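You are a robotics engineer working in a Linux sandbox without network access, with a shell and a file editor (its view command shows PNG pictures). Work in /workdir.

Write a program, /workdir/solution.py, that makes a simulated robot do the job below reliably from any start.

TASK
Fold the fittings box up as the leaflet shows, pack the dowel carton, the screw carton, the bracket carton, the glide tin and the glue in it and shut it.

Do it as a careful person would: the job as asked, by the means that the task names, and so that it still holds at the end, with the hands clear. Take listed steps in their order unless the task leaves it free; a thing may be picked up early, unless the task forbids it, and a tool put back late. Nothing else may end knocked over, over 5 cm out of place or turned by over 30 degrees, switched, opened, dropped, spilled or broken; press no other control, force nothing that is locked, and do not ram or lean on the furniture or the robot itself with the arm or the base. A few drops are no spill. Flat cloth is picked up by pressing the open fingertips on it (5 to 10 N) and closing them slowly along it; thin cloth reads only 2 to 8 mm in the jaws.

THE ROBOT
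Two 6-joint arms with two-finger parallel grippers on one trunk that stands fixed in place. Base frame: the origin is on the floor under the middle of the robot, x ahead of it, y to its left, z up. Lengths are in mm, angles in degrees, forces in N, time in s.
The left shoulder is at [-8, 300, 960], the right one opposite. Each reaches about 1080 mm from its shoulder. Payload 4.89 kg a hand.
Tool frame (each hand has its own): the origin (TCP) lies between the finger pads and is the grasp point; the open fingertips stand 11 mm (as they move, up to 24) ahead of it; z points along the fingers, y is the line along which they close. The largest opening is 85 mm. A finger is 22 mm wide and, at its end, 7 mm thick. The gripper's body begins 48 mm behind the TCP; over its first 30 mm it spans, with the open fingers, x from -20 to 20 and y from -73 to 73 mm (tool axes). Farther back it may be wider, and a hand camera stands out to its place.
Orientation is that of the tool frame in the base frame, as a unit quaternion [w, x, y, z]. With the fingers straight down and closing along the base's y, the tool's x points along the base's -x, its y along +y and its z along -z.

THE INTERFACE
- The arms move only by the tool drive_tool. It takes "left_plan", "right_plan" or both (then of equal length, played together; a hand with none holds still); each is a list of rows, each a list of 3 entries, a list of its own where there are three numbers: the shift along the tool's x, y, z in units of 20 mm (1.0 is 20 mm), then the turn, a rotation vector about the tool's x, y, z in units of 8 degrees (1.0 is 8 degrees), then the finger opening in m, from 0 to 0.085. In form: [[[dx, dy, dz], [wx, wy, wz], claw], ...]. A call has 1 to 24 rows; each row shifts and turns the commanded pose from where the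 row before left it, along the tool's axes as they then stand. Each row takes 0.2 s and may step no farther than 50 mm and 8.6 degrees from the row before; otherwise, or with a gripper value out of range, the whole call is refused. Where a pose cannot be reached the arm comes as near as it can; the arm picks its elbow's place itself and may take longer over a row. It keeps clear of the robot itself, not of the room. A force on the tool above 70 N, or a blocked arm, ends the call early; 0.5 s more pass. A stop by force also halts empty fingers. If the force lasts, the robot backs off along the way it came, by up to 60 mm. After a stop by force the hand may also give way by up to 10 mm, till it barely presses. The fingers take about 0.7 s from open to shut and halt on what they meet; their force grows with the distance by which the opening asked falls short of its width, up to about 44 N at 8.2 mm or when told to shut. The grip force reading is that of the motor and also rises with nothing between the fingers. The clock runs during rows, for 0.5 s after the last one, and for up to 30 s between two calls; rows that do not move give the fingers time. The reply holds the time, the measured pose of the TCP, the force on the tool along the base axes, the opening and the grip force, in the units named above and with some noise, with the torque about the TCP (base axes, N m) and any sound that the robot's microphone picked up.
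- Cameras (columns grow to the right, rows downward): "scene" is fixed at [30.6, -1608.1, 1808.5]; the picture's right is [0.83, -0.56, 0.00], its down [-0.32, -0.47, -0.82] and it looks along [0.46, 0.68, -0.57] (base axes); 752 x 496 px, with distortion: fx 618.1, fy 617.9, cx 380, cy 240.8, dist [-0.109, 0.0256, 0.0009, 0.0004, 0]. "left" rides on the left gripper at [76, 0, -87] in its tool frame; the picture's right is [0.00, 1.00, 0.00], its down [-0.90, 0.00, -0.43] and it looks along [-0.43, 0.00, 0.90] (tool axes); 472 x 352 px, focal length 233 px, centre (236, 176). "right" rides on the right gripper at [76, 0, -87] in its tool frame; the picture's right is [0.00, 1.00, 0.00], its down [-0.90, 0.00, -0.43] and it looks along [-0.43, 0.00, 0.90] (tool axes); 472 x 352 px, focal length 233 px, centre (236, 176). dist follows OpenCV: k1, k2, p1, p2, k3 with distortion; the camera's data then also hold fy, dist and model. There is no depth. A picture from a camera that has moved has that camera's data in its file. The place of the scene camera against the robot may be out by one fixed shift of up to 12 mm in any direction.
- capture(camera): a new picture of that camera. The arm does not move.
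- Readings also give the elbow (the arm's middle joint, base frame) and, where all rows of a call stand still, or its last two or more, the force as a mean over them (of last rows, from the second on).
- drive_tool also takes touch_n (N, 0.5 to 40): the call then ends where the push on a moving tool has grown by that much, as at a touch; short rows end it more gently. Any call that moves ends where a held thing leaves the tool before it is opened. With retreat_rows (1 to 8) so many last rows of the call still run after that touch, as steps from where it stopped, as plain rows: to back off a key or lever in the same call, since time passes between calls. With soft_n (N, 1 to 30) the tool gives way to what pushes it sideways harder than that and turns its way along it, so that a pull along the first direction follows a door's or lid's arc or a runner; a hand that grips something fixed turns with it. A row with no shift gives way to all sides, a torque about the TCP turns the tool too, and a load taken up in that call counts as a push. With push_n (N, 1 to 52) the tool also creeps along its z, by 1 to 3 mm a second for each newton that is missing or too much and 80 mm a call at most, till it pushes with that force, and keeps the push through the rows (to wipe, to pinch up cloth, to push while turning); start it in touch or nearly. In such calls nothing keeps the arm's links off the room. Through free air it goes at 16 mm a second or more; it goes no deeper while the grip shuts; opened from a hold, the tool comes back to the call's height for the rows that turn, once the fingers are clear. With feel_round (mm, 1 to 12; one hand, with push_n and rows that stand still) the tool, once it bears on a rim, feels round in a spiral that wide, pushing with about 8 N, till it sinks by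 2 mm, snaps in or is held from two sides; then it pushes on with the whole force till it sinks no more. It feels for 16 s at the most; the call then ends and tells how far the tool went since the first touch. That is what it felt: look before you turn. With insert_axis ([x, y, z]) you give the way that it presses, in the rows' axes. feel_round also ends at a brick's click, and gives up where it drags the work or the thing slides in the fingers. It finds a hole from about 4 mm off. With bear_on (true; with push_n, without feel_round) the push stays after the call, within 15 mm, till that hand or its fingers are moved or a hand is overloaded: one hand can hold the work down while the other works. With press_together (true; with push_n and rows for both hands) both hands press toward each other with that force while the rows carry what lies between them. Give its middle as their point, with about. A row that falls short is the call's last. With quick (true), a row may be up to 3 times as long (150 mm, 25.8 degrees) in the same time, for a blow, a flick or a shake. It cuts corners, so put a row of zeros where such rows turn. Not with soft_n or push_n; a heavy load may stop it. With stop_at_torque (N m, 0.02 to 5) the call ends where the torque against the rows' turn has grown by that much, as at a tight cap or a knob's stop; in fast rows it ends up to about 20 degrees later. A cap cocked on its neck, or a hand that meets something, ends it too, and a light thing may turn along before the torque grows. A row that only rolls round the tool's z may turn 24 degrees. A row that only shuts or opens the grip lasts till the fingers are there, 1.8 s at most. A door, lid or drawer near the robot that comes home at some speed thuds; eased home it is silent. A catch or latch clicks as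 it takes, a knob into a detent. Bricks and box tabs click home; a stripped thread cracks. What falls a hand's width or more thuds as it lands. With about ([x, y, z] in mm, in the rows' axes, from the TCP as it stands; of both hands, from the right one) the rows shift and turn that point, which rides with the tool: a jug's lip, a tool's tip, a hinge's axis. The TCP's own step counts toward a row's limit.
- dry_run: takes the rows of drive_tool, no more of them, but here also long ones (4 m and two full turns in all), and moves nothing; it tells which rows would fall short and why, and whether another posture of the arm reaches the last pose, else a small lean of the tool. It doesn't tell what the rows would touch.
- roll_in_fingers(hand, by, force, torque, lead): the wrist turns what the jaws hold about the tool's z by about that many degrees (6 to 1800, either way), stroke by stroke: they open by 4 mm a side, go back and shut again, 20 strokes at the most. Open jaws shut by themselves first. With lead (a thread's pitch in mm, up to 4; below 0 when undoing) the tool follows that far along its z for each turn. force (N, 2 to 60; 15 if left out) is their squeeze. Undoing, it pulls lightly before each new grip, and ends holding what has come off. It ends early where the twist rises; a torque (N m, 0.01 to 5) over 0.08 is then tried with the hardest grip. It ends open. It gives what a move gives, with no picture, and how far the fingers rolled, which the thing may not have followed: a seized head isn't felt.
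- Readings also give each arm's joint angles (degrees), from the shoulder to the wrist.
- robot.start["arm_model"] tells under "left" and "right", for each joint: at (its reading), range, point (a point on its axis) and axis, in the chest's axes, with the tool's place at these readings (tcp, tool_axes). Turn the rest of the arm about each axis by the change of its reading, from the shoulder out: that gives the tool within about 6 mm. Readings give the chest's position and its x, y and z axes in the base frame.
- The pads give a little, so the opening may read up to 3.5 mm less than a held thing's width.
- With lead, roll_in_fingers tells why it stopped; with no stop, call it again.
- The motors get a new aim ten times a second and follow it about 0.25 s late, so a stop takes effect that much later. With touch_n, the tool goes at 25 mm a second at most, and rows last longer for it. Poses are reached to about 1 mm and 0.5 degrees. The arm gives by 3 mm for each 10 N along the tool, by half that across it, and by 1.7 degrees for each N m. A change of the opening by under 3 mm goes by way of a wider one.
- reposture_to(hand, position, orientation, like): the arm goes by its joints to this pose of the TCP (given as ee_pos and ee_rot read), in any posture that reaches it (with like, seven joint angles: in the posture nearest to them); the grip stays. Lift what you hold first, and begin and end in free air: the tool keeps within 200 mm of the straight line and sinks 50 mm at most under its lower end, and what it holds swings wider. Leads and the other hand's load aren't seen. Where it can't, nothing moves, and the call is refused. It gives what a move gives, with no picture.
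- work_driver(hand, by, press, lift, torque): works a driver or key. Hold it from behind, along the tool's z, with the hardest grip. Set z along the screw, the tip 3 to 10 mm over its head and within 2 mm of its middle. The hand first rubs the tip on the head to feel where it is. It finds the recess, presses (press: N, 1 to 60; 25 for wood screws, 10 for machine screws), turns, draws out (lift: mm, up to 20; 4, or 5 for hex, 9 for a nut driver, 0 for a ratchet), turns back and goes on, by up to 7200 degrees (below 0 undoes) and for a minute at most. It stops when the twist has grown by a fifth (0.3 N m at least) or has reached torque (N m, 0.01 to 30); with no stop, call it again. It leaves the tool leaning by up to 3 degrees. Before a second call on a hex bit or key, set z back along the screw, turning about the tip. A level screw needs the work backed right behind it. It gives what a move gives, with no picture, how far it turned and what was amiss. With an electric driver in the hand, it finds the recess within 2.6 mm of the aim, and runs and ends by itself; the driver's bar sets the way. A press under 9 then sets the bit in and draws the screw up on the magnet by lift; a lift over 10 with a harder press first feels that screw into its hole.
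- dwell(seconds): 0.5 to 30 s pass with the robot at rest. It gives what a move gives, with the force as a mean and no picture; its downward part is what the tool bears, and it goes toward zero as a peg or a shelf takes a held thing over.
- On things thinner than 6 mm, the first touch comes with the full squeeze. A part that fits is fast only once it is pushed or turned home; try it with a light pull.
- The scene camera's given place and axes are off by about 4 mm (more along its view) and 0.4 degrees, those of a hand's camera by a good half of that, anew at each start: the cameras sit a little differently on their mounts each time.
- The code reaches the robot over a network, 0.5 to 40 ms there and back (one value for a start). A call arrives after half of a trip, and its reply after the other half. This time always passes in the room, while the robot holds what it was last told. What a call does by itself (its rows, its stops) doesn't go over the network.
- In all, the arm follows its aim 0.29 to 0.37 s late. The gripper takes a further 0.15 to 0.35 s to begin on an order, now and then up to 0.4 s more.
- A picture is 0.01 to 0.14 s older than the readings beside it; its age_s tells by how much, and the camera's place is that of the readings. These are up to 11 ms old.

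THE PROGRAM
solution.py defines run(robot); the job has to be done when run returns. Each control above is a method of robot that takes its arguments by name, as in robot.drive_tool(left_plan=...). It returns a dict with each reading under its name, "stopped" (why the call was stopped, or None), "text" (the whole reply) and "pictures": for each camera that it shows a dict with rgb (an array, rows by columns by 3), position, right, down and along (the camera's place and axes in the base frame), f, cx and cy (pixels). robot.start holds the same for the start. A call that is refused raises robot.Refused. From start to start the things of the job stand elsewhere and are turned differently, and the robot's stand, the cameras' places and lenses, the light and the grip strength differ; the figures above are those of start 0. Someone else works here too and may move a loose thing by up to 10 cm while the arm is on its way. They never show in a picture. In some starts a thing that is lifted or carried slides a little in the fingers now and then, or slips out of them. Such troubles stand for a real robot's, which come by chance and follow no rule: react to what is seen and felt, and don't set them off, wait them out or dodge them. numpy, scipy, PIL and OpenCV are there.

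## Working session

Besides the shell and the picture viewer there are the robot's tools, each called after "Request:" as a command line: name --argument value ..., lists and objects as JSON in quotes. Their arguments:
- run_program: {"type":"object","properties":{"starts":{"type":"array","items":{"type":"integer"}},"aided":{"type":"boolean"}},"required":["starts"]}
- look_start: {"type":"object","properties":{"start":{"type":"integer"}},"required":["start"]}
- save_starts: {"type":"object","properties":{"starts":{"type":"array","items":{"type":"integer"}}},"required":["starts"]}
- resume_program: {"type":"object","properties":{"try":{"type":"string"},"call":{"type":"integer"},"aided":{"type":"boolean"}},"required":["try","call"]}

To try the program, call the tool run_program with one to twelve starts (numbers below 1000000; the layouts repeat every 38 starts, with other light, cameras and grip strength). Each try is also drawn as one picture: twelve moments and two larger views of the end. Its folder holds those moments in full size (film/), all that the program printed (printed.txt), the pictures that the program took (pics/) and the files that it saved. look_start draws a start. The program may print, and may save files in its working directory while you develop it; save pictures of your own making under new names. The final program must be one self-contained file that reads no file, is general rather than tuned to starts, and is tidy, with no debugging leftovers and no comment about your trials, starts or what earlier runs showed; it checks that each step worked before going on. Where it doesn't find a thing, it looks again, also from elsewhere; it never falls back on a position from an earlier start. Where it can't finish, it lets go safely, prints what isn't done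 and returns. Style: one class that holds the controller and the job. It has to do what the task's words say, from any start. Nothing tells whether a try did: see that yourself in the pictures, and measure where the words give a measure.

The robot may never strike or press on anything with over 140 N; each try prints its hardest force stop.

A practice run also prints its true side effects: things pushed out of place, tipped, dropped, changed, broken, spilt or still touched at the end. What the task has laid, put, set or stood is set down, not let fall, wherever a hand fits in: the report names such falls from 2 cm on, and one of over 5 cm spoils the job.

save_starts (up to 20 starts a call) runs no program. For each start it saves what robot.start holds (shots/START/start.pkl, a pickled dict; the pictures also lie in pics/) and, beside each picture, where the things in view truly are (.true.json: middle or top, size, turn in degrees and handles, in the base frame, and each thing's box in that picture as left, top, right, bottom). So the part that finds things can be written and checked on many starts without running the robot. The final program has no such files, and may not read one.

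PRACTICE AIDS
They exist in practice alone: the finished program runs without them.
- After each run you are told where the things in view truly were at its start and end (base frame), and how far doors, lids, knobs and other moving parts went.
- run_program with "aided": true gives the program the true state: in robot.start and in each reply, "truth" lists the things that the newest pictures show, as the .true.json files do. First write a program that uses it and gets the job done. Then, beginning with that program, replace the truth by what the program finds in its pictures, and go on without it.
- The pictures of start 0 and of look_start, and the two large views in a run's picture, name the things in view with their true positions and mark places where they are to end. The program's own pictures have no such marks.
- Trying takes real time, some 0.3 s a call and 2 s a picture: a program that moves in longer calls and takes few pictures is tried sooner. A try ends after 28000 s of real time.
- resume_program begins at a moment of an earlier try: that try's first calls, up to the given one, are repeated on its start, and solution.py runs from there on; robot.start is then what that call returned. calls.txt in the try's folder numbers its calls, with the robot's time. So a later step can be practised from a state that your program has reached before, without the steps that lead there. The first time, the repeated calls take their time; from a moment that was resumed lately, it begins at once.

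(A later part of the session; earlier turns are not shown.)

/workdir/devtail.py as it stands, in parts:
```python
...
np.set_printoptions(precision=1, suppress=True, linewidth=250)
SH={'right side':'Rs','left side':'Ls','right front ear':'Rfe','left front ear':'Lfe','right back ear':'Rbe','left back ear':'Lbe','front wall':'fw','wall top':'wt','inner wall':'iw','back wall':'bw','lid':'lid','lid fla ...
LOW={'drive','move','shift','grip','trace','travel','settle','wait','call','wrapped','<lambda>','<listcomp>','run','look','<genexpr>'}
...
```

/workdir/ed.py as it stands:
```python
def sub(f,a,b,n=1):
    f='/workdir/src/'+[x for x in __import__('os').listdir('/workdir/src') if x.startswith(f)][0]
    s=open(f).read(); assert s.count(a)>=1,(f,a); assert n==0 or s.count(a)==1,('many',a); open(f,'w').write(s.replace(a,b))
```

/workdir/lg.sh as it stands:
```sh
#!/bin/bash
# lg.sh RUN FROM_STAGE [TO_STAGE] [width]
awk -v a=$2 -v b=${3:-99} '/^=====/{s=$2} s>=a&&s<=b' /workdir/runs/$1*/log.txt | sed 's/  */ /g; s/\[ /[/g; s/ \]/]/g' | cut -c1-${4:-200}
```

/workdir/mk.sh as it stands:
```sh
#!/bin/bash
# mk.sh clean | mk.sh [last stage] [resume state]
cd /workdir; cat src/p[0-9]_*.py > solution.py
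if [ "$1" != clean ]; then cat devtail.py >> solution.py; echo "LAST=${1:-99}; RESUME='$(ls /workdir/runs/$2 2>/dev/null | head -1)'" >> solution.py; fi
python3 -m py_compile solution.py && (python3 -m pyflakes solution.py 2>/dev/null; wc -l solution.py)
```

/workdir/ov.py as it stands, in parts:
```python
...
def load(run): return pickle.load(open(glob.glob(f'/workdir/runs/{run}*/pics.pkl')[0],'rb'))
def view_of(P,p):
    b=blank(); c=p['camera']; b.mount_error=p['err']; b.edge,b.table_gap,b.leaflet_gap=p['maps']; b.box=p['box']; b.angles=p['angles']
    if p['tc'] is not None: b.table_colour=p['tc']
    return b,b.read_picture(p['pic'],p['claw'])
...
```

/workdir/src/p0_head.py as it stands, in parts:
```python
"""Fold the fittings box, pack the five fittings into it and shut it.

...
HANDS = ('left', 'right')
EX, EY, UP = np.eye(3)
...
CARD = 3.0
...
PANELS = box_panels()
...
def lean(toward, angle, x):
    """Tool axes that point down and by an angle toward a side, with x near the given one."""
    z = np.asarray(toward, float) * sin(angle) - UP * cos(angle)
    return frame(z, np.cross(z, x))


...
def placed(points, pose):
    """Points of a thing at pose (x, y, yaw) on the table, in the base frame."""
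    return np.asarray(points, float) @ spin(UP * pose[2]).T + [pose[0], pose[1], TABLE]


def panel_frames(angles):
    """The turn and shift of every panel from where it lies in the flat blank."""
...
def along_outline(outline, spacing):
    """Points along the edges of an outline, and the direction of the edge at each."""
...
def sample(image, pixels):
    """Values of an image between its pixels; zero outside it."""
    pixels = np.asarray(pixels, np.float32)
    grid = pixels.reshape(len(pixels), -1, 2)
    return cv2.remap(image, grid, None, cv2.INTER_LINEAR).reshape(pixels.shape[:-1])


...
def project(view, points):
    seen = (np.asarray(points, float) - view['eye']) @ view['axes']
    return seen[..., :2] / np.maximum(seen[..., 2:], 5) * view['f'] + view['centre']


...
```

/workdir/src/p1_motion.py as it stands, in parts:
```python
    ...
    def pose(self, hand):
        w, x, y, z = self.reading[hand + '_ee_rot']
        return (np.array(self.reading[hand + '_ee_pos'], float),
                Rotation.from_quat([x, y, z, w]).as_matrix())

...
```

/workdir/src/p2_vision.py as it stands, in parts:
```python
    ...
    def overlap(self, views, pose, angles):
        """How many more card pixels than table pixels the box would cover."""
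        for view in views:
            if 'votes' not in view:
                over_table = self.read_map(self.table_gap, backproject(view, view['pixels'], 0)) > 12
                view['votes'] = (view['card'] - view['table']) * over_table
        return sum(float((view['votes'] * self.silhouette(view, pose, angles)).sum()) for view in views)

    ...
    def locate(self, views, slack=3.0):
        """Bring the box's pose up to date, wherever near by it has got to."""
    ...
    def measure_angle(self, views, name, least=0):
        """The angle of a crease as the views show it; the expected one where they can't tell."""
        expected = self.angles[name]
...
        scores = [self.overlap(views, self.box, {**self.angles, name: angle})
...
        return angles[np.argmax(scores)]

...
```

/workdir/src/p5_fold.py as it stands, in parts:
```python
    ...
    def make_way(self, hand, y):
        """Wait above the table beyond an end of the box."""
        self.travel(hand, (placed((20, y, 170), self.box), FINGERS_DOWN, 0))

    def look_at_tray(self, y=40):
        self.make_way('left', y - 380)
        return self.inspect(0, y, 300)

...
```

```bash
cd /workdir; ./lg.sh 049 5 9 200 | grep -v "hold_down\|skim\|meet_edge\|make_way\|LOOK\|lift_off" | sed 's/fold_front\///; s/fold_panels\///; s/work\///; s/raise_panel\///' | awk '/=====/{s=$2} s!=6' | sed 's/ Rs89 Ls90//; s/fw90 wt81 iw98//; s/Rfe90 //; s/Lfe90 //' | head -120
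```

```text
===== 5 turn the back ears in call 146
154 311s bend_ear R[140.3 93.2 63.] F[-0.3 1.3 -0.6] w0.0 | 754 -158 181 Rs95 Ls94 Rfe-43 Lfe-39 Rbe-43 Lbe-39 
155 314s bend_ear R[140.5 92.4 21.3] F[-1.3 -0.4 -0.1] w0.0 | 754 -158 181 Rs95 Ls94 Rfe-43 Lfe-39 Rbe-43 Lbe-39 
156 319s bend_ear R[73.2 63.2 21.2] F[8.2 3.9 0.9] w0.0 | 777 -125 190 Rs99 Ls94 Rfe-43 Lfe-39 Rbe24 Lbe-39 bw-2 lid2 
157 322s bend_ear R[66.1 102.6 84.9] F[0.4 -0.8 0.4] w0.0 | 780 -128 193 Rs95 Ls94 Rfe-43 Lfe-39 Rbe5 Lbe-39 
158 325s bend_ear R[-139.8 93. 62.1] F[0.6 -0.2 0.6] w0.0 | 780 -128 193 Rs95 Ls94 Rfe-43 Lfe-39 Rbe5 Lbe-39 
159 327s bend_ear R[-140.6 94.1 21.5] F[-0.1 -0.4 0.4] w0.0 | 780 -128 193 Rs95 Ls93 Rfe-43 Lfe-39 Rbe5 Lbe-39 
160 332s bend_ear R[-67.8 60.6 19.8] F[0. 0.8 0.2] w0.0 | 780 -128 193 Rs95 Ls93 Rfe-43 Lfe-39 Rbe5 Lbe-39 
161 335s bend_ear R[-64. 101.9 84.3] F[-0.4 0. 0.6] w0.0 | 779 -128 193 Rs95 Ls93 Rfe-43 Lfe-39 Rbe5 Lbe-39 
164 342s look_at_tray/inspect R[11. 38.1 273.5] F[-0.7 0.7 0.3] w0.0 | 778 -128 193 Rs95 Ls93 Rfe-43 Lfe-39 Rbe5 Lbe-39 
 = fit_box n=262 ('front ear', 1):-43
 = locate True [778.2 -127.6 192.9] err[0.2 0.4 -0.1]
 = measure_angle ('back ear', 1) 74.0
 = measure_angle ('back ear', -1) 74.0
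===== 7 raise and lock the front wall call 184
191 404s raise_front_wall L[-1.3 -171.3 41.6] F[-0.8 1. -0.4] w59.8 | 778 -131 194 Rs88 Ls85 Rfe72 Lfe81 Rbe5 Lbe-39 
196 410s raise_front_wall L[1.8 -165.7 4.3] F[0.8 -0.9 0.4] w59.8 | 778 -131 194 Rs88 Ls85 Rfe72 Lfe81 Rbe5 Lbe-39 TOUCH
197 411s raise_front_wall L[1.6 -164.6 4.4] F[0.2 -10.6 0.] w61.6 | 778 -131 194 Rs88 Ls85 Rfe72 Lfe81 Rbe5 Lbe-39 
198 415s raise_front_wall L[-0.3 -143.4 45.9] F[5.5 -9.1 5.4] w61.6 | 779 -131 194 Rs88 Ls85 Rfe72 Lfe81 Rbe4 Lbe-39 wt36 iw16 
199 417s raise_front_wall L[-0.5 -171.8 7.3] F[-0.4 -0.6 -0.4] w59.8 | 779 -131 194 Rs88 Ls85 Rfe72 Lfe81 Rbe4 Lbe-39 wt14 iw2 
200 419s raise_front_wall L[-0.7 -141.1 37.4] F[-0.2 -5.8 4.2] w61.3 | 779 -132 194 Rs88 Ls85 Rfe72 Lfe81 Rbe4 Lbe-39 wt41 iw15 
201 421s raise_front_wall L[-0.2 -154.6 36.7] F[-1.8 5.3 0.7] w3.2 | 779 -131 194 Rs88 Ls85 Rfe72 Lfe81 Rbe4 Lbe-39 fw11 wt38 iw14 
202 425s raise_front_wall L[0.4 -86.6 86.5] F[-0.7 -4. -12.6] w2.5 | 779 -131 194 Rs80 Ls84 Rfe89 Lfe89 Rbe4 Lbe-39 fw87 wt11 bw2 
203 427s raise_front_wall L[-1.5 -126.3 116.3] F[-0.2 0.4 -0.1] w30.0 | 779 -131 194 Rs80 Ls84 Rfe76 Lfe81 Rbe4 Lbe-39 fw41 wt18 iw3 
204 429s lock_front_wall L[-0.3 -193.6 61.7] F[-0.3 -0.5 0.2] w0.2 | 779 -131 194 Rs80 Ls84 Rfe76 Lfe81 Rbe4 Lbe-39 fw41 wt18 iw3 
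205 435s lock_front_wall L[-0.6 -57. 62.6] F[0.3 0.8 5.2] w0.2 | 779 -131 194 Rs84 Ls84 Rfe97 Lfe97 Rbe4 Lbe-39 fw90 wt62 iw15 
206 435s lock_front_wall L[-0.6 -57.1 62.5] F[-0.5 1.6 5.2] w0.2 | 779 -131 194 Rs84 Ls84 Rfe97 Lfe97 Rbe4 Lbe-39 fw90 wt62 iw15 
207 437s lock_front_wall L[-0.8 -77.7 62.1] F[-0.1 0.9 4.3] w42.6 | 779 -131 194 Rs85 Ls85 Rfe93 Lfe93 Rbe4 Lbe-39 fw87 wt69 iw12 
208 439s lock_front_wall L[-0.6 -76.4 51.7] F[1.8 0.5 3.7] w42.6 | 779 -131 194 Rs88 Ls88 Rfe92 Lfe92 Rbe4 Lbe-39 fw87 wt82 iw15 
209 441s lock_front_wall L[-0.6 -72.8 42.3] F[0.6 -0.7 3.2] w40.5 | 779 -131 194 Rs90 Ls90 Lfe93 Rbe4 Lbe-39 fw90 wt94 iw12 
210 442s lock_front_wall L[-0.6 -73.7 34.2] F[2. 2. 5.3] w38.1 | 779 -131 194 Rs90 Ls90 Rbe4 Lbe-39 fw90 wt98 iw21 
211 444s lock_front_wall L[-0.3 -75. 24.4] F[0.2 5. 2.9] w35.0 | 779 -131 194 Rs90 Ls90 Rbe4 Lbe-39 fw90 wt98 iw37 
212 445s lock_front_wall L[-0.1 -78.5 19.4] F[-0.9 4.9 2.] w28.5 | 779 -131 194 Rs90 Ls90 Rbe4 Lbe-39 fw90 wt98 iw50 
213 446s lock_front_wall L[0.4 -81.5 17.7] F[0.2 7.6 -0.6] w21.1 | 779 -131 194 Rs90 Ls90 Rbe4 Lbe-39 fw89 wt97 iw63 
214 448s lock_front_wall L[-0.4 -80.3 11.] F[0.1 2.5 5.4] w24.9 | 779 -131 194 Rs90 Ls90 Rbe4 Lbe-39 fw89 wt97 iw62 
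215 450s lock_front_wall L[-0.3 -82.1 10.8] F[0.9 5.7 5.8] w20.0 | 779 -131 194 Rs90 Ls90 Rbe4 Lbe-39 fw89 wt84 iw81 
216 451s lock_front_wall L[-0.6 -83.9 10.8] F[1.7 4.3 9.3] w16.4 | 779 -131 194 Rs90 Ls90 Rbe4 Lbe-39 fw89 wt76 iw95 
217 452s lock_front_wall L[-0.5 -84.3 10.7] F[1.8 5.4 9.6] w16.0 | 779 -131 194 Rs90 Ls90 Rbe4 Lbe-39 fw89 wt74 iw97 
218 454s lock_front_wall L[-0.5 -87.2 10.5] F[1.6 -0.1 8.2] w9.2 | 779 -131 194 Rs90 Ls90 Rbe4 Lbe-39 fw90 wt71 iw109 
219 456s lock_front_wall L[-0.1 -89.2 100.4] F[-0.7 -0.1 -0.3] w30.0 | 779 -131 194 Rs90 Ls90 Rbe4 Lbe-39 fw90 wt79 iw100 
222 464s look_at_tray/inspect R[8.3 39.6 276.6] F[-0.3 -0.2 0.1] w0.0 | 779 -131 194 Rs90 Ls90 Rbe4 Lbe-39 fw90 wt79 iw100 
 = fit_box n=228 
 = locate True [778.7 -131.3 194.] err[-0.3 -0.3 -0.]
 = measure_angle front wall 90.0
===== 8 crease the flap and the wings call 223
225 470s place_tray/slide_tray L[-2.4 -87.7 61.5] F[0.5 0.6 0.4] w30.0 | 779 -131 194 Rs90 Ls90 Rbe4 fw90 wt79 iw100 
226 473s place_tray/slide_tray L[-2.6 -87.2 21.5] F[-0.2 -0.5 -0.2] w30.0 | 779 -131 194 Rs90 Ls90 Rbe4 fw90 wt79 iw100 
227 476s place_tray/slide_tray L[-2.6 -87.3 20.5] F[0.3 -1.6 1.6] w9.5 | 779 -133 194 Rs90 Ls90 Rbe4 fw90 wt80 iw100 
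228 478s place_tray/slide_tray L[-0.2 -89. 21.7] F[-1. -0.3 0.6] w9.5 | 743 -70 180 Rs90 Ls90 Rbe4 Lbe-39 fw90 wt80 iw100 
229 479s place_tray/slide_tray L[-0.2 -89. 22.5] F[-0.2 -0. 0.8] w30.6 | 743 -69 180 Rs90 Ls90 Rbe4 Lbe-39 fw90 wt80 iw99 
230 480s place_tray/slide_tray L[-2.7 -89.2 112.] F[0.6 0.9 0.4] w30.6 | 743 -69 180 Rs90 Ls90 Lbe-39 fw90 wt80 iw99 
232 486s look_at_tray/inspect R[7.7 141.9 276.6] F[0.9 -1. -0.4] w0.0 | 743 -69 180 Rs90 Ls90 Rbe4 Lbe-39 fw90 wt80 iw99 
 = fit_box n=252 
 = locate True [742. -69.3 179.9] err[-1. -0.3 -0.1]
241 503s raise_panel R[-22. 372. 40.8] F[-0.1 0.1 -0.3] w0.0 | 743 -70 180 Rs90 Ls90 Rbe4 Lbe-39 fw90 wt80 iw99 
249 513s raise_panel R[-20.1 363.1 19.5] F[-0.7 11.2 0.6] w0.0 | 743 -70 180 Rs90 Ls90 Rbe4 Lbe-38 fw90 wt80 iw99 flap28 
250 514s raise_panel R[-19.9 373.5 14.] F[0. -0.3 0.9] w0.0 | 743 -70 180 Rs90 Ls90 Rbe4 Lbe-38 fw90 wt80 iw99 flap9 
251 515s raise_panel R[18.8 373.5 1.9] F[-0.1 0.1 -0.2] w0.0 | 743 -70 180 Rs90 Ls90 Rbe4 Lbe-38 fw90 wt80 iw99 flap9 
255 523s raise_panel R[21.1 293.5 9.9] F[-1.4 0.9 2.5] w0.0 | 743 -69 180 Rs90 Ls90 Rbe4 Lbe-38 fw90 wt80 iw99 flap167 
256 532s raise_panel L[-1.4 199.9 6.2] F[0.2 1.9 44.] w0.0 R[21.2 293.5 9.6] F[-1.3 0.4 2.5] w0.0 | 743 -69 180 Rs90 Ls90 Rbe4 Lbe-38 fw90 wt80 iw99 flap168 
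257 536s raise_panel R[21.2 361.6 98.8] F[0.8 0.3 0.7] w0.0 | 743 -69 180 Rs90 Ls90 Rbe4 Lbe-38 fw90 wt80 iw99 flap100 
258 540s raise_panel R[-154.3 238.6 39.4] F[-0.1 0.1 -0.5] w0.0 | 743 -69 180 Rs90 Ls90 Rbe4 Lbe-38 wt80 iw99 flap100 
265 548s raise_panel R[-144.3 241.1 21.9] F[-10.5 1.4 0.4] w0.0 | 743 -69 180 Rs90 Ls90 Rbe4 Lbe-38 wt80 iw99 flap100 Lw32 
266 549s raise_panel R[-156.3 239.4 13.3] F[-0.5 0.1 0.4] w0.0 | 743 -69 180 Rs90 Ls90 Rbe4 Lbe-38 wt80 iw99 flap100 Lw11 
267 550s raise_panel R[-155.6 269.6 1.7] F[0.5 0.3 0.1] w0.0 | 743 -69 180 Rs90 Ls90 Rbe4 Lbe-38 wt80 iw99 flap100 Lw11 
271 557s raise_panel R[-96.3 270.2 33.9] F[-2.8 -0.9 1.1] w0.0 | 743 -69 180 Rs90 Ls90 Rbe4 Lbe-38 wt80 iw99 flap100 Lw112 
272 560s raise_panel R[-144.5 270. 99.2] F[0.6 0.3 -0.2] w0.0 | 743 -69 180 Rs90 Ls90 Rbe4 Lbe-38 wt80 iw99 flap100 Lw56 
273 563s raise_panel R[156.8 239.1 40.6] F[0.3 -0.5 0.1] w0.0 | 743 -69 180 Rs90 Ls90 Rbe4 Lbe-38 fw90 wt80 iw99 flap100 Lw56 
280 571s raise_panel R[139.7 240.3 22.6] F[-0.1 -0.2 1.2] w0.0 | 743 -69 180 Rs90 Ls90 Rbe4 Lbe-38 fw90 wt80 iw99 flap100 Lw56 
281 572s raise_panel R[156.4 239.7 14.3] F[0.3 0.3 -0.5] w0.0 | 743 -69 180 Rs90 Ls90 Rbe4 Lbe-38 fw90 wt80 iw99 flap100 Lw56 
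289 582s raise_panel R[140.4 241.2 20.7] F[0.3 -0.4 -0.7] w0.0 | 743 -69 180 Rs90 Ls90 Rbe4 Lbe-38 fw90 wt80 iw98 flap100 Rw2 Lw56 
290 582s raise_panel R[156.9 241.6 15.5] F[0.3 0.4 0.] w0.0 | 743 -69 180 Rs90 Ls90 Rbe4 Lbe-38 fw90 wt80 iw98 flap100 Rw2 Lw56 
298 592s raise_panel R[144. 240.5 20.5] F[13.8 -1.7 2.1] w0.0 | 743 -69 180 Rs90 Ls90 Rbe4 Lbe-38 fw90 wt80 iw98 flap100 Rw27 Lw56 
299 593s raise_panel R[155.2 242. 15.2] F[-0.3 -0.4 0.5] w0.0 | 743 -69 180 Rs90 Ls90 Rbe4 Lbe-38 fw90 wt80 iw98 flap100 Rw8 Lw56 
300 594s raise_panel R[156.6 271.4 4.7] F[-0.2 -0.1 0.8] w0.0 | 743 -69 180 Rs90 Ls90 Rbe4 Lbe-38 fw90 wt80 iw98 flap100 Rw8 Lw56 
304 601s raise_panel R[95.1 270.2 34.5] F[2.8 -2.3 0.9] w0.0 | 743 -69 180 Rs90 Ls90 Rbe4 Lbe-38 fw90 wt80 iw98 flap100 Rw112 Lw56 
305 603s raise_panel R[143.3 269.8 98.6] F[-0.7 -0.7 0.2] w0.0 | 743 -69 180 Rs90 Ls90 Rbe4 Lbe-38 fw90 wt80 iw98 flap100 Rw57 Lw56 
308 612s look_at_tray/inspect R[10.9 141.6 277.6] F[0.2 -0.2 0.1] w0.0 | 742 -68 180 Rs90 Ls90 Rbe4 Lbe-38 fw90 wt80 iw98 Rw57 
 = fit_box n=232 ('wing', 1):60
 = locate True [741.5 -68.5 179.8] err[-0.5 -0.5 -0.2]
 = measure_angle flap 101.0
 = measure_angle ('wing', -1) 57.0
 = measure_angle ('wing', 1) 61.0
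===== 9 raise the back wall call 309
316 626s fold_back/bend_ear R[80.1 126.3 62.6] F[0.7 0.8 -0.5] w0.0 | 742 -68 180 Rs90 Ls90 Rbe4 Lbe-38  Rw57 
317 629s fold_back/bend_ear R[80.1 124.9 22.4] F[-0.3 -0.7 -0.7] w0.0 | 742 -68 180 Rs90 Ls90 Rbe4 Lbe-38  Rw57 
318 635s fold_back/bend_ear R[75.7 59.4 21.7] F[-0.1 -1. 0.3] w0.0 | 742 -68 180 Rs90 Ls90 Rbe4 Lbe-38  Rw57 
319 638s fold_back/bend_ear R[63.1 94. 86.4] F[-0.3 -0.1 0.9] w0.0 | 742 -68 180 Rs90 Ls90 Rbe4 Lbe-38  Rw57 
320 640s fold_back/bend_ear R[-81.1 126. 64.] F[-0.6 -1.2 0.7] w0.0 | 742 -68 180 Rs90 Ls90 Rbe4 Lbe-38  Lw56 
321 642s fold_back/bend_ear R[-81.6 125.4 21.9] F[0.8 -0.2 0.] w0.0 | 742 -68 180 Rs90 Ls90 Rbe4 Lbe-38  Lw56 
322 648s fold_back/bend_ear R[-75.7 58.5 22.2] F[-0.5 0.2 -0.5] w0.0 | 742 -68 180 Rs90 Ls90 Rbe4 Lbe-38  Lw56 
323 650s fold_back/bend_ear R[-62.3 94.4 87.4] F[-1. -1. -0.3] w0.0 | 742 -68 180 Rs90 Ls90 Rbe4 Lbe-38  Lw56 
324 654s fold_back/raise_back_wall R[104.4 236.1 87.2] F[0.8 -0.1 0.1] w49.6 | 742 -68 180 Rs90 Ls90 Rbe4  flap100 Rw57 
325 657s fold_back/raise_back_wall R[96.7 234.9 17.6] F[-0.8 -2.9 2.7] w3.4 | 742 -68 180 Rs90 Ls90 Rbe4  flap100 Rw90 
326 662s fold_back/raise_back_wall R[99.4 122.7 144.7] F[12. 33.9 10.7] w4.0 | 744 -49 176 Rbe6  lid28 flap100 Rw97 
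327 664s fold_back/raise_back_wall R[96.1 82. 144.2] F[-0.2 -0.9 -0.1] w0.2 | 739 -64 174 Rbe5 Lbe-38  lid6 Rw57 stopped in row 5 (right hand): the held thing left 
328 665s fold_back/raise_back_wall R[98.1 65.6 143.4] F[0.9 -0.7 0.4] w0.2 | 739 -64 174 Rbe5 Lbe-38  lid6 Rw57 right hand out of reach, approached as far as the ar
329 665s let_go/rest L[-27.7 -31. 7.1] F[0.7 -0.5 3.7] w0.0 | 739 -64 174 Rbe5 Lbe-38  lid6 Rw57 left hand out of reach, approached as far as the arm can: row 1 (ro
330 670s let_go/rest R[118. 554.3 266.2] F[0.7 0.2 0.4] w0.2 | 739 -64 174 Rbe5 Lbe-38  lid6 Lw56 
```

```bash
cd /workdir && grep -n "^218\|^217\|^32[89]" runs/049*/log.txt | sed 's/.*|//' ; ./lg.sh 049 8 8 110 | sed -n '/^273/,/^298/p' | sed 's/|.*//; s/raise_panel\///'; ./lg.sh 049 6 6 | grep "bend_ear\|measure" | cut -c1-150; python3 ov.py 049 165 184
```

```text
 779 -131 194 Rs90 Ls90 Rfe90 Lfe90 Rbe4 Lbe-39 fw89 wt74 iw97 
 779 -131 194 Rs90 Ls90 Rfe90 Lfe90 Rbe4 Lbe-39 fw90 wt71 iw109 
 739 -64 174 Rs89 Ls90 Rfe90 Lfe90 Rbe5 Lbe-38 fw90 wt81 iw98 lid6 Rw57  right hand out of reach, approached as far as the arm can: row 1 (row 1: the arm would meet the other arm; short by 4.0 mm and 1.0 degrees)
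 739 -64 174 Rs89 Ls90 Rfe90 Lfe90 Rbe5 Lbe-38 fw90 wt81 iw98 lid6 Rw57  left hand out of reach, approached as far as the arm can: row 1 (row 1: the arm would meet the other arm; short by 29.0 mm and 0.0 degrees)
273 563s work/raise_panel R[156.8 239.1 40.6] F[0.3 -0.5 0.1] w0.0 
274 564s skim R[155.9 240.2 5.7] F[-0.7 0.4 -0.2] w0.0 
275 565s skim R[155.7 240.2 -1.1] F[0.1 -1. -0.2] w0.0 
276 566s skim R[155.2 239.7 1.7] F[-0. 0.7 0.4] w0.0 
277 567s meet_edge R[149.7 240.1 2.] F[1.7 0.1 0.6] w0.0 
278 568s meet_edge R[149.5 240.1 2.1] F[7.3 1.4 1.6] w0.0 
279 569s meet_edge R[149.5 240.1 2.] F[10.3 2. 2.7] w0.0 
280 571s work/raise_panel R[139.7 240.3 22.6] F[-0.1 -0.2 1.2] w0.0 
281 572s work/raise_panel R[156.4 239.7 14.3] F[0.3 0.3 -0.5] w0.0 
282 574s skim R[155.6 239.5 6.7] F[-0.3 -1. -0.5] w0.0 
283 575s skim R[156.2 240.3 6.7] F[-0.1 -0. 0.2] w0.0 
284 576s skim R[156.7 240.1 0.] F[0.5 0.4 0.] w0.0 
285 576s skim R[156.2 240.6 1.7] F[0.9 1. -0.4] w0.0 
286 578s meet_edge R[149.5 239.7 1.1] F[1.6 -0.3 -1.4] w0.0 
287 578s meet_edge R[149.4 239.7 1.] F[8.2 -1.9 0.8] w0.0 
288 579s meet_edge R[149.4 239.8 1.1] F[11.6 -0.7 0.3] w0.0 
289 582s work/raise_panel R[140.4 241.2 20.7] F[0.3 -0.4 -0.7] w0.0 
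290 582s work/raise_panel R[156.9 241.6 15.5] F[0.3 0.4 0.] w0.0 
291 584s skim R[156.6 240.9 7.6] F[-0. 0.1 -0.4] w0.0 
292 585s skim R[156.4 239.9 6.] F[0.1 0. -0.1] w0.0 
293 586s skim R[156. 239.1 -1.1] F[-1.1 0.7 -0.6] w0.0 
294 587s skim R[156.4 239.8 1.9] F[0.3 0.3 -0.2] w0.0 
295 588s meet_edge R[149.3 239. 1.9] F[1.6 -0.7 -0.2] w0.0 
296 589s meet_edge R[149.2 239.1 1.7] F[7.7 -1.6 0.4] w0.0 
297 590s meet_edge R[149.2 239.2 1.9] F[14.5 -3.1 2.8] w0.0 
298 592s work/raise_panel R[144. 240.5 20.5] F[13.8 -1.7 2.1] w0.0 
173 359s work/bend_ear L[-144.3 -94.9 59.7] F[0.1 -0.5 0.] w0.0 | 778 -128 193 Rs95 Ls93 Rfe-43 Lfe-39 Rbe5 Lbe-39 
174 362s work/bend_ear L[-145.9 -94.2 19.7] F[-0.8 -0.1 -0.2] w0.0 | 778 -128 193 Rs95 Ls93 Rfe-43 Lfe-39 Rbe5 Lbe-39 
175 366s work/bend_ear L[-72.5 -62. 19.1] F[-0.1 -0.7 0.] w0.0 | 776 -131 194 Rs95 Ls87 Rfe-43 Lfe156 Rbe5 Lbe-39 
176 369s work/bend_ear L[-68.8 -103.3 83.9] F[-0. -0.1 -0.1] w0.0 | 777 -131 195 Rs95 Ls85 Rfe-43 Lfe81 Rbe5 Lbe-39 
177 372s work/bend_ear L[137.9 -92.8 63.1] F[0.4 -0.1 0.6] w0.0 | 777 -131 195 Rs95 Ls85 Rfe-43 Lfe81 Rbe5 Lbe-39 
178 374s work/bend_ear L[138.5 -93. 20.5] F[0.4 1.1 -1.3] w0.0 | 777 -131 195 Rs95 Ls85 Rfe-43 Lfe81 Rbe5 Lbe-39 
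179 379s work/bend_ear L[66.1 -61.8 19.2] F[-0.9 0.8 -0.2] w0.0 | 778 -131 194 Rs90 Ls85 Rfe140 Lfe81 Rbe5 Lbe-39 
180 382s work/bend_ear L[63.1 -102.1 83.8] F[0.1 -0.3 0.] w0.0 | 778 -131 194 Rs88 Ls85 Rfe72 Lfe81 Rbe5 Lbe-39 
 = measure_angle ('front ear', -1) 75.0
 = measure_angle ('front ear', 1) 75.0
```

View /workdir/v/a.png

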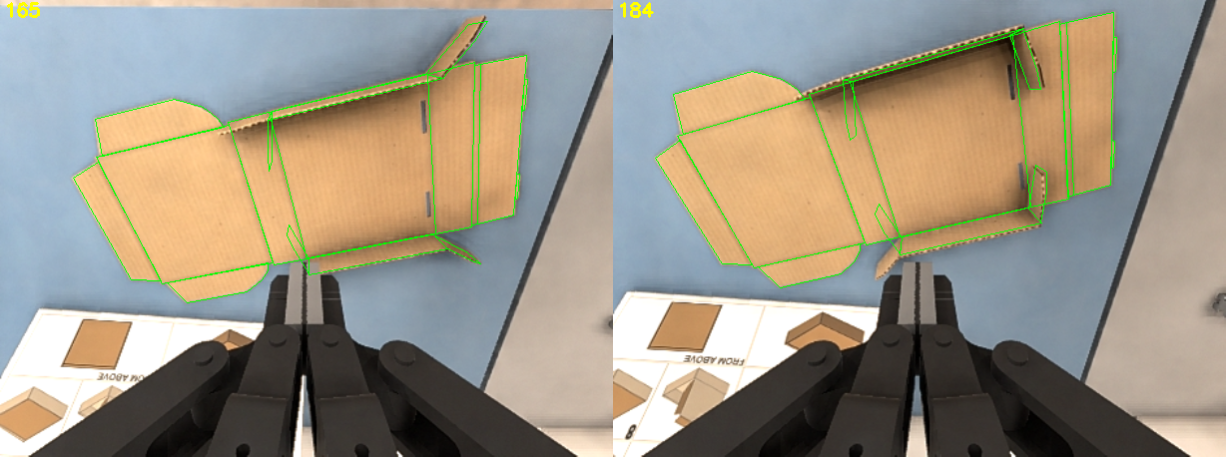

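```bash
cd /workdir && python3 - <<'E'
from ed import sub
sub('p2','''                    warmth=(rgb''','''                    flutes=cv2.morphologyEx(log[..., 0], cv2.MORPH_BLACKHAT, np.ones((5, 5))) * clear,
                    warmth=(rgb''')
sub('p2','''        expected = self.angles[name]
        angles = expected + np.arange(-int((expected - least) / 4), 6) * 4.0
        scores = [self.overlap(views, self.box, {**self.angles, name: angle})
                  - 0.8 * abs(angle - expected) for angle in angles]
        return angles[np.argmax(scores)]
''','''        expected = self.angles[name]
        angles = expected + np.arange(-int((expected - least) / 3), 8) * 3.0
        scores = [self.overlap(views, self.box, {**self.angles, name: angle})
                  + 25 * self.cut_edge(views, name, {**self.angles, name: angle})
                  - 0.4 * abs(angle - expected) for angle in angles]
        return angles[np.argmax(scores)]

    def cut_edge(self, views, name, angles):
        """How clearly the dark flutes of the cut card show along a panel's raised edges."""
        turn, shift = panel_frames(angles)[name]
        points = along_outline(PANELS[name][3], 2)[0]
        points = np.c_[points, np.full(len(points), CARD / 2)] @ turn.T + shift
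        points = placed(points[points[:, 2] > points[:, 2].max() - 11], self.box)
        return sum(np.minimum(sample(cv2.dilate(view['flutes'], np.ones((3, 3))), project(view, points)), 0.4).sum()
                   for view in views)
''')
E
cat > ta.py <<'E'
from ov import *
NM={'right side':('side',1),'left side':('side',-1),'right front ear':('front ear',1),'left front ear':('front ear',-1),'right back ear':('back ear',1),'left back ear':('back ear',-1),'front wall':'front wall','back wall':'back wall','lid':'lid','lid flap':'flap','right lid wing':('wing',1),'left lid wing':('wing',-1)}
P=load(sys.argv[1])
for i,p in enumerate(P):
    if not p['angles'] or 'inspect' not in p['who'] or (len(sys.argv)>2 and str(p['n']) not in sys.argv[2:]): continue
    b,v=view_of(P,p); b.locate([v]); print('pic',p['n'])
    for k,n in NM.items():
        if not b.angles.get(n): continue
        t=p['truth'].get('fittings box '+k); A=np.arange(-45,112,3.)
        ov=np.array([b.overlap([v],b.box,{**b.angles,n:a}) for a in A]); ce=np.array([b.cut_edge([v],n,{**b.angles,n:a}) for a in A]); ov-=ov.max()
        if 'ear' in k or len(sys.argv)>2: print(f"  {k:16s} true {t and round(t['now'])} exp {b.angles[n]:.0f} -> {b.measure_angle([v],n,-45 if 'ear' in k else 0):.0f} | edge peak {A[ce.argmax()]:.0f} {ce.max():.1f} med {np.median(ce):.1f} | ov {ov[::5].round().astype(int)}")
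E
python3 ta.py 049 | head -40
```

```text
pic 146
  right front ear  true -43 exp -40 -> -43 | edge peak -42 12.2 med 3.5 | ov [ -30 -447 -644 -521 -494 -494 -494 -494 -494 -494 -494]
  left front ear   true -39 exp -40 -> -40 | edge peak -39 5.3 med 2.0 | ov [ -52 -144 -308 -353 -252 -151 -114 -100  -90  -81  -77]
  right back ear   true -43 exp -40 -> -43 | edge peak -42 5.4 med 2.0 | ov [ -73 -342 -405 -239 -208 -208 -208 -208 -208 -208 -208]
  left back ear    true -39 exp -40 -> -40 | edge peak -39 4.4 med 2.4 | ov [ -57 -131 -335 -361 -262 -185 -158 -149 -144 -144 -151]
pic 165
  right front ear  true -43 exp -40 -> -43 | edge peak -42 12.7 med 3.4 | ov [  -3 -463 -730 -575 -587 -587 -587 -587 -587 -587 -587]
  left front ear   true -39 exp -40 -> -40 | edge peak -39 7.2 med 2.5 | ov [ -60 -166 -372 -440 -352 -230 -175 -155 -136 -127 -119]
  right back ear   true 5 exp 74 -> 8 | edge peak 6 7.1 med 2.0 | ov [-387 -355 -247  -24    0    0    0    0    0    0    0]
  left back ear    true -39 exp 74 -> 92 | edge peak 93 1.3 med 0.0 | ov [0 0 0 0 0 0 0 0 0 0 0]
pic 184
  right front ear  true 72 exp 75 -> 69 | edge peak 69 14.2 med 4.2 | ov [-204 -177 -151 -168   -5   -2    0    0    0    0    0]
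  left front ear   true 81 exp 75 -> 81 | edge peak 81 10.5 med 3.2 | ov [-198 -287 -370 -375 -262 -111  -49  -23    0   -8  -30]
  right back ear   true 5 exp 74 -> 5 | edge peak 6 8.2 med 2.8 | ov [-342 -256 -164  -14  -42  -52  -58  -59  -61  -61  -61]
  left back ear    true -39 exp 74 -> 95 | edge peak 96 4.5 med 1.5 | ov [   0  -26 -122 -215 -178 -104  -62  -41  -31  -28  -31]
pic 223
  right front ear  true 90 exp 90 -> 110 | edge peak 111 4.2 med 3.5 | ov [-217 -183 -145 -252 -338 -389 -402 -308 -102    0    0]
  left front ear   true 90 exp 90 -> 110 | edge peak 111 2.8 med 2.2 | ov [-151 -256 -351 -426 -461 -464 -423 -306  -86    0   -1]
  right back ear   true 4 exp 74 -> 8 | edge peak 9 8.2 med 2.7 | ov [-313 -223 -176  -64   -6  -12  -13  -14  -14  -16  -16]
  left back ear    true -39 exp 74 -> 95 | edge peak 96 4.8 med 1.8 | ov [  -1  -30 -130 -230 -194 -116  -66  -49  -41  -38  -40]
pic 233
  right front ear  true 90 exp 90 -> 90 | edge peak 36 4.2 med 3.6 | ov [-642 -556 -278 -195 -322 -389 -369 -241  -38    0    0]
  left front ear   true 90 exp 90 -> 86 | edge peak -36 3.7 med 2.7 | ov [-100 -102 -197 -276 -362 -379 -321 -200  -33    0    0]
  right back ear   true 4 exp 74 -> 8 | edge peak 6 11.6 med 3.9 | ov [-352 -401 -312 -126   -2   -9  -10  -10   -9  -10  -10]
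  left back ear    true -39 exp 74 -> -43 | edge peak 48 3.1 med 1.8 | ov [  -8  -96 -286 -382 -319 -244 -225 -232 -251 -251 -251]
pic 309
  right front ear  true 90 exp 90 -> 90 | edge peak 90 3.9 med 3.1 | ov [-675 -583 -304 -188 -300 -373 -345 -220  -31    0    0]
  left front ear   true 90 exp 90 -> 98 | edge peak -27 3.2 med 2.4 | ov [ -89 -105 -199 -289 -354 -369 -311 -183  -24    0    0]
  right back ear   true 4 exp 74 -> 8 | edge peak 9 11.0 med 3.6 | ov [-325 -358 -281 -135   -2   -1    0    0    0    0    0]
  left back ear    true -38 exp 74 -> -43 | edge peak 78 2.9 med 1.6 | ov [  -3  -94 -247 -325 -271 -199 -189 -192 -207 -208 -209]
```

```bash
cd /workdir && python3 - <<'E'
from ed import sub
sub('p5',"1.7 * x, 0), 168, 8)","1.7 * x, 0), 158, 8)")
sub('p5',"{('side', -1): 95, ('side', 1): 95}","{('side', -1): 90, ('side', 1): 90}")
sub('p5',"(ear, s): -40 for","(ear, s): -20 for")
sub('p5',"92, -62, 150)","88, -50, 150)")
sub('p5',"90, -62, 150)","88, -50, 150)")
sub('p5',"        self.angles.update({('side', s): 90 for s in (1, -1)})\n","        self.angles.update({('side', s): 86 for s in (1, -1)})\n")
sub('p5',"20 + max(0, 38 * along[2])","8 + 11 * np.hypot(*axes[:2, 2]) + max(3, 38 * along[2])")
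sub('p5',"42, lean(-EY, 10, EX), 115, 0)","42, lean(EY, 0, EX), 115, 0)")
sub('p5',"self.measure_angle(views, name, before[name])","self.measure_angle(views, name, 2 * before[name])")
sub('p5',"def look_at_tray(self, y=40):","def look_at_tray(self, y=0):")
sub('p5',"self.make_way('left', y - 380)","self.make_way('left', y - 350)")
sub('p1',"sunk - 4.3","sunk - 4.6")
sub('p5','''        for hand in HANDS:
            try:
                self.aim[hand] = self.pose(hand)
''','''        for hand in ('right', 'left', 'right'):
            try:
                self.aim[hand] = self.pose(hand)
''')
E
./mk.sh 99 '048*/state4.pkl'
```

```text
1651 solution.py
```

Request:
resume_program --try "048_start10" --call 99 --aided true

```text
start 10: the program ran to its end; ended at 613 s after 202 calls; force stops 0; side effects: none; picture: runs/050_start10/film.png
truly, at the start (base frame, mm): fittings box middle [769.0, -367.0, 741.0], turned 175.0 degrees; dowel carton middle [642.0, -113.0, 753.0], turned 96.0 degrees; fittings box inside top [769.0, -368.0, 743.0], turned 175.0 degrees; screw carton middle [662.0, -17.0, 752.0], turned 71.0 degrees; bracket carton middle [939.0, -176.0, 754.0], turned 30.0 degrees; glide tin middle [781.0, -107.0, 751.0], turned 172.0 degrees; glue middle [837.0, -16.0, 750.0], turned -42.0 degrees; fittings box right side middle [642.0, -356.0, 741.0], turned to 0.0 degrees (shut 90.0, open 0.0); fittings box right back ear middle [632.0, -471.0, 741.0], turned to 0.0 degrees (shut 90.0, open 0.0); fittings box right front ear middle [653.0, -238.0, 741.0], turned to -0.0 degrees (shut 90.0, open 0.0); fittings box right lid wing middle [632.0, -587.0, 741.0], turned to 0.0 degrees (shut 90.0, open 0.0); fittings box back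 wall middle [758.0, -483.0, 741.0], turned to -0.0 degrees (shut 90.0, open 0.0); fittings box front wall middle [779.0, -250.0, 741.0], turned to -0.0 degrees (shut 90.0, open 0.0); fittings box wall top middle [781.0, -222.0, 741.0], turned to -0.0 degrees (shut 90.0, open 0.0); fittings box inner wall middle [784.0, -194.0, 741.0], turned to -0.0 degrees (shut 90.0, open 0.0); fittings box lid middle [749.0, -594.0, 741.0], turned to 0.0 degrees (shut 90.0, open 0.0)
truly, at the end (base frame, mm): fittings box middle [757.0, -158.0, 741.0], turned -178.0 degrees; dowel carton middle [740.0, -875.0, 753.0], turned -33.0 degrees; fittings box inside top [758.0, -160.0, 743.0], turned -178.0 degrees; screw carton middle [646.0, -851.0, 752.0], turned -37.0 degrees; bracket carton middle [647.0, -947.0, 754.0], turned -41.0 degrees; glide tin middle [741.0, -964.0, 751.0], turned 105.0 degrees; glue middle [823.0, -843.0, 750.0], turned -29.0 degrees; fittings box lid flap middle [767.0, -494.0, 742.0], turned to 0.0 degrees (shut 90.0, open 0.0); fittings box right lid wing middle [648.0, -393.0, 742.0], turned to 0.1 degrees (shut 90.0, open 0.0); fittings box lid middle [764.0, -387.0, 742.0], turned to -0.2 degrees (shut 90.0, open 0.0); fittings box inner wall middle [754.0, -30.0, 783.0], turned to 48.6 degrees (shut 90.0, open 0.0); fittings box wall top middle [753.0, -18.0, 759.0], turned to 56.4 degrees (shut 90.0, open 0.0); fittings box right front ear middle [681.0, -67.0, 768.0], turned to 79.2 degrees (shut 90.0, open 0.0); fittings box front wall middle [754.0, -43.0, 748.0], turned to 16.1 degrees (shut 90.0, open 0.0)
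truly, parts that move: fittings box right side turns from 90 (shut) to 0 (open) degrees: 0 at the start, 0 to 151.8 on the way, 87.4 at the end; fittings box right back ear turns from 90 (shut) to 0 (open) degrees: 0 at the start, -48.8 to 156.8 on the way, 81.3 at the end; fittings box right front ear turns from 90 (shut) to 0 (open) degrees: -0 at the start, -48.9 to 153.1 on the way, 79.2 at the end; fittings box right lid wing turns from 90 (shut) to 0 (open) degrees: 0 at the start, 0 to 0.1 on the way, 0.1 at the end; fittings box back wall turns from 90 (shut) to 0 (open) degrees: -0 at the start, -0 to 1.6 on the way, 0.1 at the end; fittings box front wall turns from 90 (shut) to 0 (open) degrees: -0 at the start, -0.1 to 90.9 on the way, 16.1 at the end; fittings box wall top turns from 90 (shut) to 0 (open) degrees: -0 at the start, -0 to 98 on the way, 56.4 at the end; fittings box inner wall turns from 90 (shut) to 0 (open) degrees: -0 at the start, -0 to 89.7 on the way, 48.6 at the end
[4:100@200s] [5:145@292s] [6:164@341s] [7:183@388s] Stopped: the front wall would not lock.
Not done: raise and lock the front wall; crease the flap and the wings; raise the back wall; turn the box; pack the fittings; shut the box.
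```

```bash
cd /workdir; ./lg.sh 050 4 6 | grep "measure"|tr '\n' ' '; echo; ./lg.sh 050 7 7 220 | grep -v "hold_down\|skim\|meet_edge\|make_way\|LOOK\|lift_off" | sed 's/fold_front\///; s/_front_wall//; s/[RL]be[0-9]* //g; s/| 7[0-9 ]*-1[0-9]* /|/' | sed -n '7,48p'
```

```text
 = measure_angle ('side', -1) 90.0  = measure_angle ('side', 1) 90.0  = measure_angle ('back ear', 1) 80.0  = measure_angle ('back ear', -1) 71.0  = measure_angle ('front ear', -1) 75.0  = measure_angle ('front ear', 1) 81.0 
199 418s raise L[-0.8 -139. 35.6] F[-0.2 -0.4 -0.8] w60.0 |182 Rs88 Ls83 Rfe79 Lfe75 
200 420s raise L[-0.1 -158.5 36.6] F[-0.3 0.2 -0.2] w0.0 |182 Rs88 Ls83 Rfe79 Lfe75 
201 422s raise L[-0.4 -184.8 50.2] F[-0.5 0.1 -0.2] w59.9 |182 Rs88 Ls83 Rfe79 Lfe75 
204 430s look_at_tray/inspect R[8.2 -0.3 275.4] F[0.3 -0.2 -0.4] w0.1 |182 Rs88 Ls83 Rfe79 Lfe75 
 = fit_box n=241 ('side', -1):83
 = locate True [756.3 -157.3 181.6] err[0.3 -0.3 -0.4]
212 445s raise L[0.9 -172.7 44.6] F[-0.1 -0.7 0.3] w60.7 |182 Rs88 Ls83 Rfe79 Lfe75 
217 451s raise L[-1.1 -166.1 4.1] F[-0.7 -1. 0.3] w60.7 |182 Rs88 Ls83 Rfe79 Lfe75 TOUCH
218 452s raise L[-1.2 -164.8 5.] F[0.2 -9.5 0.7] w61.7 |182 Rs88 Ls83 Rfe79 Lfe75 
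219 455s raise L[-1.1 -143.7 46.1] F[1.1 -8.6 5.8] w62.1 |182 Rs88 Ls83 Rfe79 Lfe75 wt35 iw18 
220 457s raise L[-0.1 -172. 6.9] F[-0.1 0.3 0.] w60.2 |182 Rs88 Ls83 Rfe79 Lfe75 wt13 iw5 
221 460s raise L[-0.6 -139.5 37.1] F[0.2 -5.6 2.9] w61.4 |182 Rs88 Ls83 Rfe79 Lfe75 fw2 wt40 iw17 
222 462s raise L[-0.3 -155.4 35.8] F[-2.8 2.9 -0.1] w2.7 |182 Rs88 Ls83 Rfe79 Lfe75 fw10 wt37 iw17 
223 465s raise L[-0.4 -87.3 85.9] F[-1.9 -3.2 -11.8] w2.7 |182 Rs84 Ls80 Rfe89 Lfe89 fw88 wt8 bw2 
224 468s raise L[-0.7 -124.7 114.9] F[0. 0.1 0.6] w30.0 |182 Rs84 Ls80 Rfe80 Lfe76 fw44 wt17 iw6 
225 471s lock L[-0.6 -194.8 63.8] F[0.3 0.7 0.5] w0.2 |182 Rs84 Ls80 Rfe80 Lfe76 fw44 wt17 iw6 
226 476s lock L[-1.1 -56.2 62.7] F[-2. 1.7 6.8] w0.2 |182 Rs83 Ls82 Rfe101 Lfe103 fw91 wt58 iw18 
227 477s lock L[-1.1 -56.3 62.5] F[-0.4 1.1 5.] w0.2 |182 Rs83 Ls82 Rfe100 Lfe103 fw91 wt59 iw18 
228 479s lock L[-0.3 -78. 62.4] F[-1.3 1.4 5.2] w42.9 |182 Rs84 Ls83 Rfe98 Lfe99 fw89 wt62 iw17 
229 480s lock L[-0.4 -76. 51.] F[0.2 -0.3 4.4] w42.9 |182 Rs87 Ls87 Rfe96 Lfe96 fw90 wt77 iw18 
230 482s lock L[-0.9 -72.3 42.7] F[1.5 -0.5 3.6] w40.3 |182 Rs89 Ls89 Rfe94 Lfe94 fw91 wt88 iw18 
231 484s lock L[-1.1 -73.8 33.8] F[0.3 1.2 5.5] w38.0 |182 Rs90 Ls90 Rfe93 Lfe92 fw90 wt97 iw23 
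232 485s lock L[-1. -76. 28.5] F[1.1 -2.4 -0.6] w32.7 |182 Rs90 Ls90 Rfe92 Lfe92 fw90 wt98 iw34 stopped in row 3 (left hand): the held thing left the tool; the comman
233 486s lock L[0.3 -74.9 24.3] F[-1.5 5.4 1.5] w35.2 |182 Rs90 Ls90 Rfe90 Lfe90 fw90 wt98 iw36 
234 487s lock L[-0.4 -78. 24.8] F[1.2 1.8 2.8] w31.5 |182 Rs90 Ls90 Rfe90 Lfe90 fw90 wt97 iw42 stopped in row 3 (left hand): the held thing left the tool; the comman
235 489s lock L[0.9 -79. 17.] F[0.5 4.5 1.4] w31.5 |182 Rs90 Ls90 Rfe90 Lfe90 fw90 wt98 iw51 
236 490s lock L[1. -82. 16.2] F[-1.8 7. -0.7] w22.1 |182 Rs90 Ls90 Rfe90 Lfe90 fw89 wt97 iw62 
237 492s lock L[0.6 -80.6 9.4] F[0.5 4.2 4.2] w24.7 |182 Rs90 Ls90 Rfe90 Lfe90 fw89 wt97 iw62 
238 493s lock L[0.6 -82.3 9.8] F[-0.7 5.9 8.3] w21.6 |182 Rs90 Ls90 Rfe90 Lfe90 fw89 wt87 iw77 
239 494s lock L[0.5 -83.5 9.9] F[1.2 8.6 8.9] w19.2 |182 Rs90 Ls90 Rfe90 Lfe90 fw89 wt81 iw86 
240 496s lock L[0.6 -83.8 9.9] F[1.3 8.5 9.4] w18.6 |182 Rs90 Ls90 Rfe90 Lfe90 fw89 wt80 iw88 
241 497s lock L[0.6 -84. 9.9] F[0.6 8.8 8.1] w17.7 |182 Rs90 Ls90 Rfe90 Lfe90 fw89 wt79 iw90 
242 499s lock L[-0.9 -89. 98.7] F[-0.4 0.2 0.1] w30.2 |182 Rs90 Ls88 Rfe87 Lfe85 fw51 wt57 iw49 
245 508s look_at_tray/inspect R[10. -1.9 277.6] F[-0.1 0.1 0.] w0.1 |182 Rs90 Ls88 Rfe87 Lfe85 fw51 wt57 iw49 
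 = fit_box n=309 ('side', 1):90 front wall:56 wall top:32 inner wall:21
 = locate True [756.5 -157.8 181.7] err[-0.5 0.2 -0.3]
253 522s lock L[1.1 -194.7 63.3] F[-0.1 -0.5 -0.5] w0.0 |182 Rs90 Ls88 Rfe87 Lfe85 fw51 wt57 iw49 
254 527s lock L[1.1 -58. 59.] F[-0.1 1. -0.7] w0.0 |182 Rs90 Ls88 Rfe87 Lfe85 fw51 wt57 iw49 
255 528s lock L[1.1 -58.1 59.1] F[-0.6 0.1 -0.9] w0.0 |182 Rs90 Ls88 Rfe87 Lfe85 fw51 wt57 iw49 
256 530s lock L[0.8 -79.8 58.9] F[-0.3 0.4 1.] w41.8 |182 Rs90 Ls87 Rfe83 Lfe77 fw23 wt51 iw46 
257 531s lock L[0.8 -77.4 48.6] F[0.9 -0.2 -0.1] w41.8 |182 Rs89 Ls86 Rfe83 Lfe77 fw28 wt49 iw43 
258 533s lock L[-0. -74.4 40.4] F[0.8 1.1 0.2] w39.4 |182 Rs88 Ls85 Rfe83 Lfe78 fw32 wt48 iw42 
```

```bash
cd /workdir && ./lg.sh 050 7 7 220 | sed -n '/^190/,/^198/p;/^212/,/^218/p' | sed 's/fold_front\///; s/raise_front_wall//; s/Rs.*Lbe[0-9]*//'
```

```text
190 403s  L[2. -173.7 41.4] F[-0.1 0.6 0.1] w60.2 | 756 -157 182  
191 405s /skim L[3.5 -175.6 6.2] F[1.4 -0.8 0.2] w60.2 | 756 -157 182  
192 406s /skim L[-0.6 -173.9 8.1] F[-1. 0.8 -0.4] w60.2 | 757 -157 182  
193 407s /skim L[-1.2 -173.3 4.] F[0.3 -0.9 1.1] w60.2 | 757 -157 182  TOUCH
194 408s /skim L[-1.4 -174. 4.1] F[0.6 1. 1.2] w60.2 | 757 -157 182  
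195 409s  L[-1.4 -160.2 6.5] F[-0.6 -2. 3.2] w60.3 | 757 -157 182  
196 410s  L[-1.2 -156.7 6.5] F[-0.1 -2.4 3.2] w60.3 | 757 -157 182  
197 413s  L[-0.5 -138.2 41.] F[-0.2 0.1 -0.3] w60.0 | 757 -157 182  
198 415s  L[0. -173.4 6.1] F[-0.6 0.6 0.7] w60.0 | 757 -157 182  
212 445s  L[0.9 -172.7 44.6] F[-0.1 -0.7 0.3] w60.7 | 757 -157 182  
213 446s /skim L[1. -171.8 9.7] F[-0.1 -0.1 -0.2] w60.7 | 757 -157 182  
214 448s /skim L[-1. -174.8 9.6] F[-1.2 -1.1 -0.9] w60.7 | 757 -157 182  
215 449s /skim L[-1. -174.5 4.1] F[0.4 0.8 0.8] w60.7 | 757 -157 182  TOUCH
216 449s /skim L[-1.1 -174.5 4.1] F[-1. -0.3 0.5] w60.7 | 757 -157 182  
217 451s  L[-1.1 -166.1 4.1] F[-0.7 -1. 0.3] w60.7 | 757 -157 182  TOUCH
218 452s  L[-1.2 -164.8 5.] F[0.2 -9.5 0.7] w61.7 | 757 -157 182  
```

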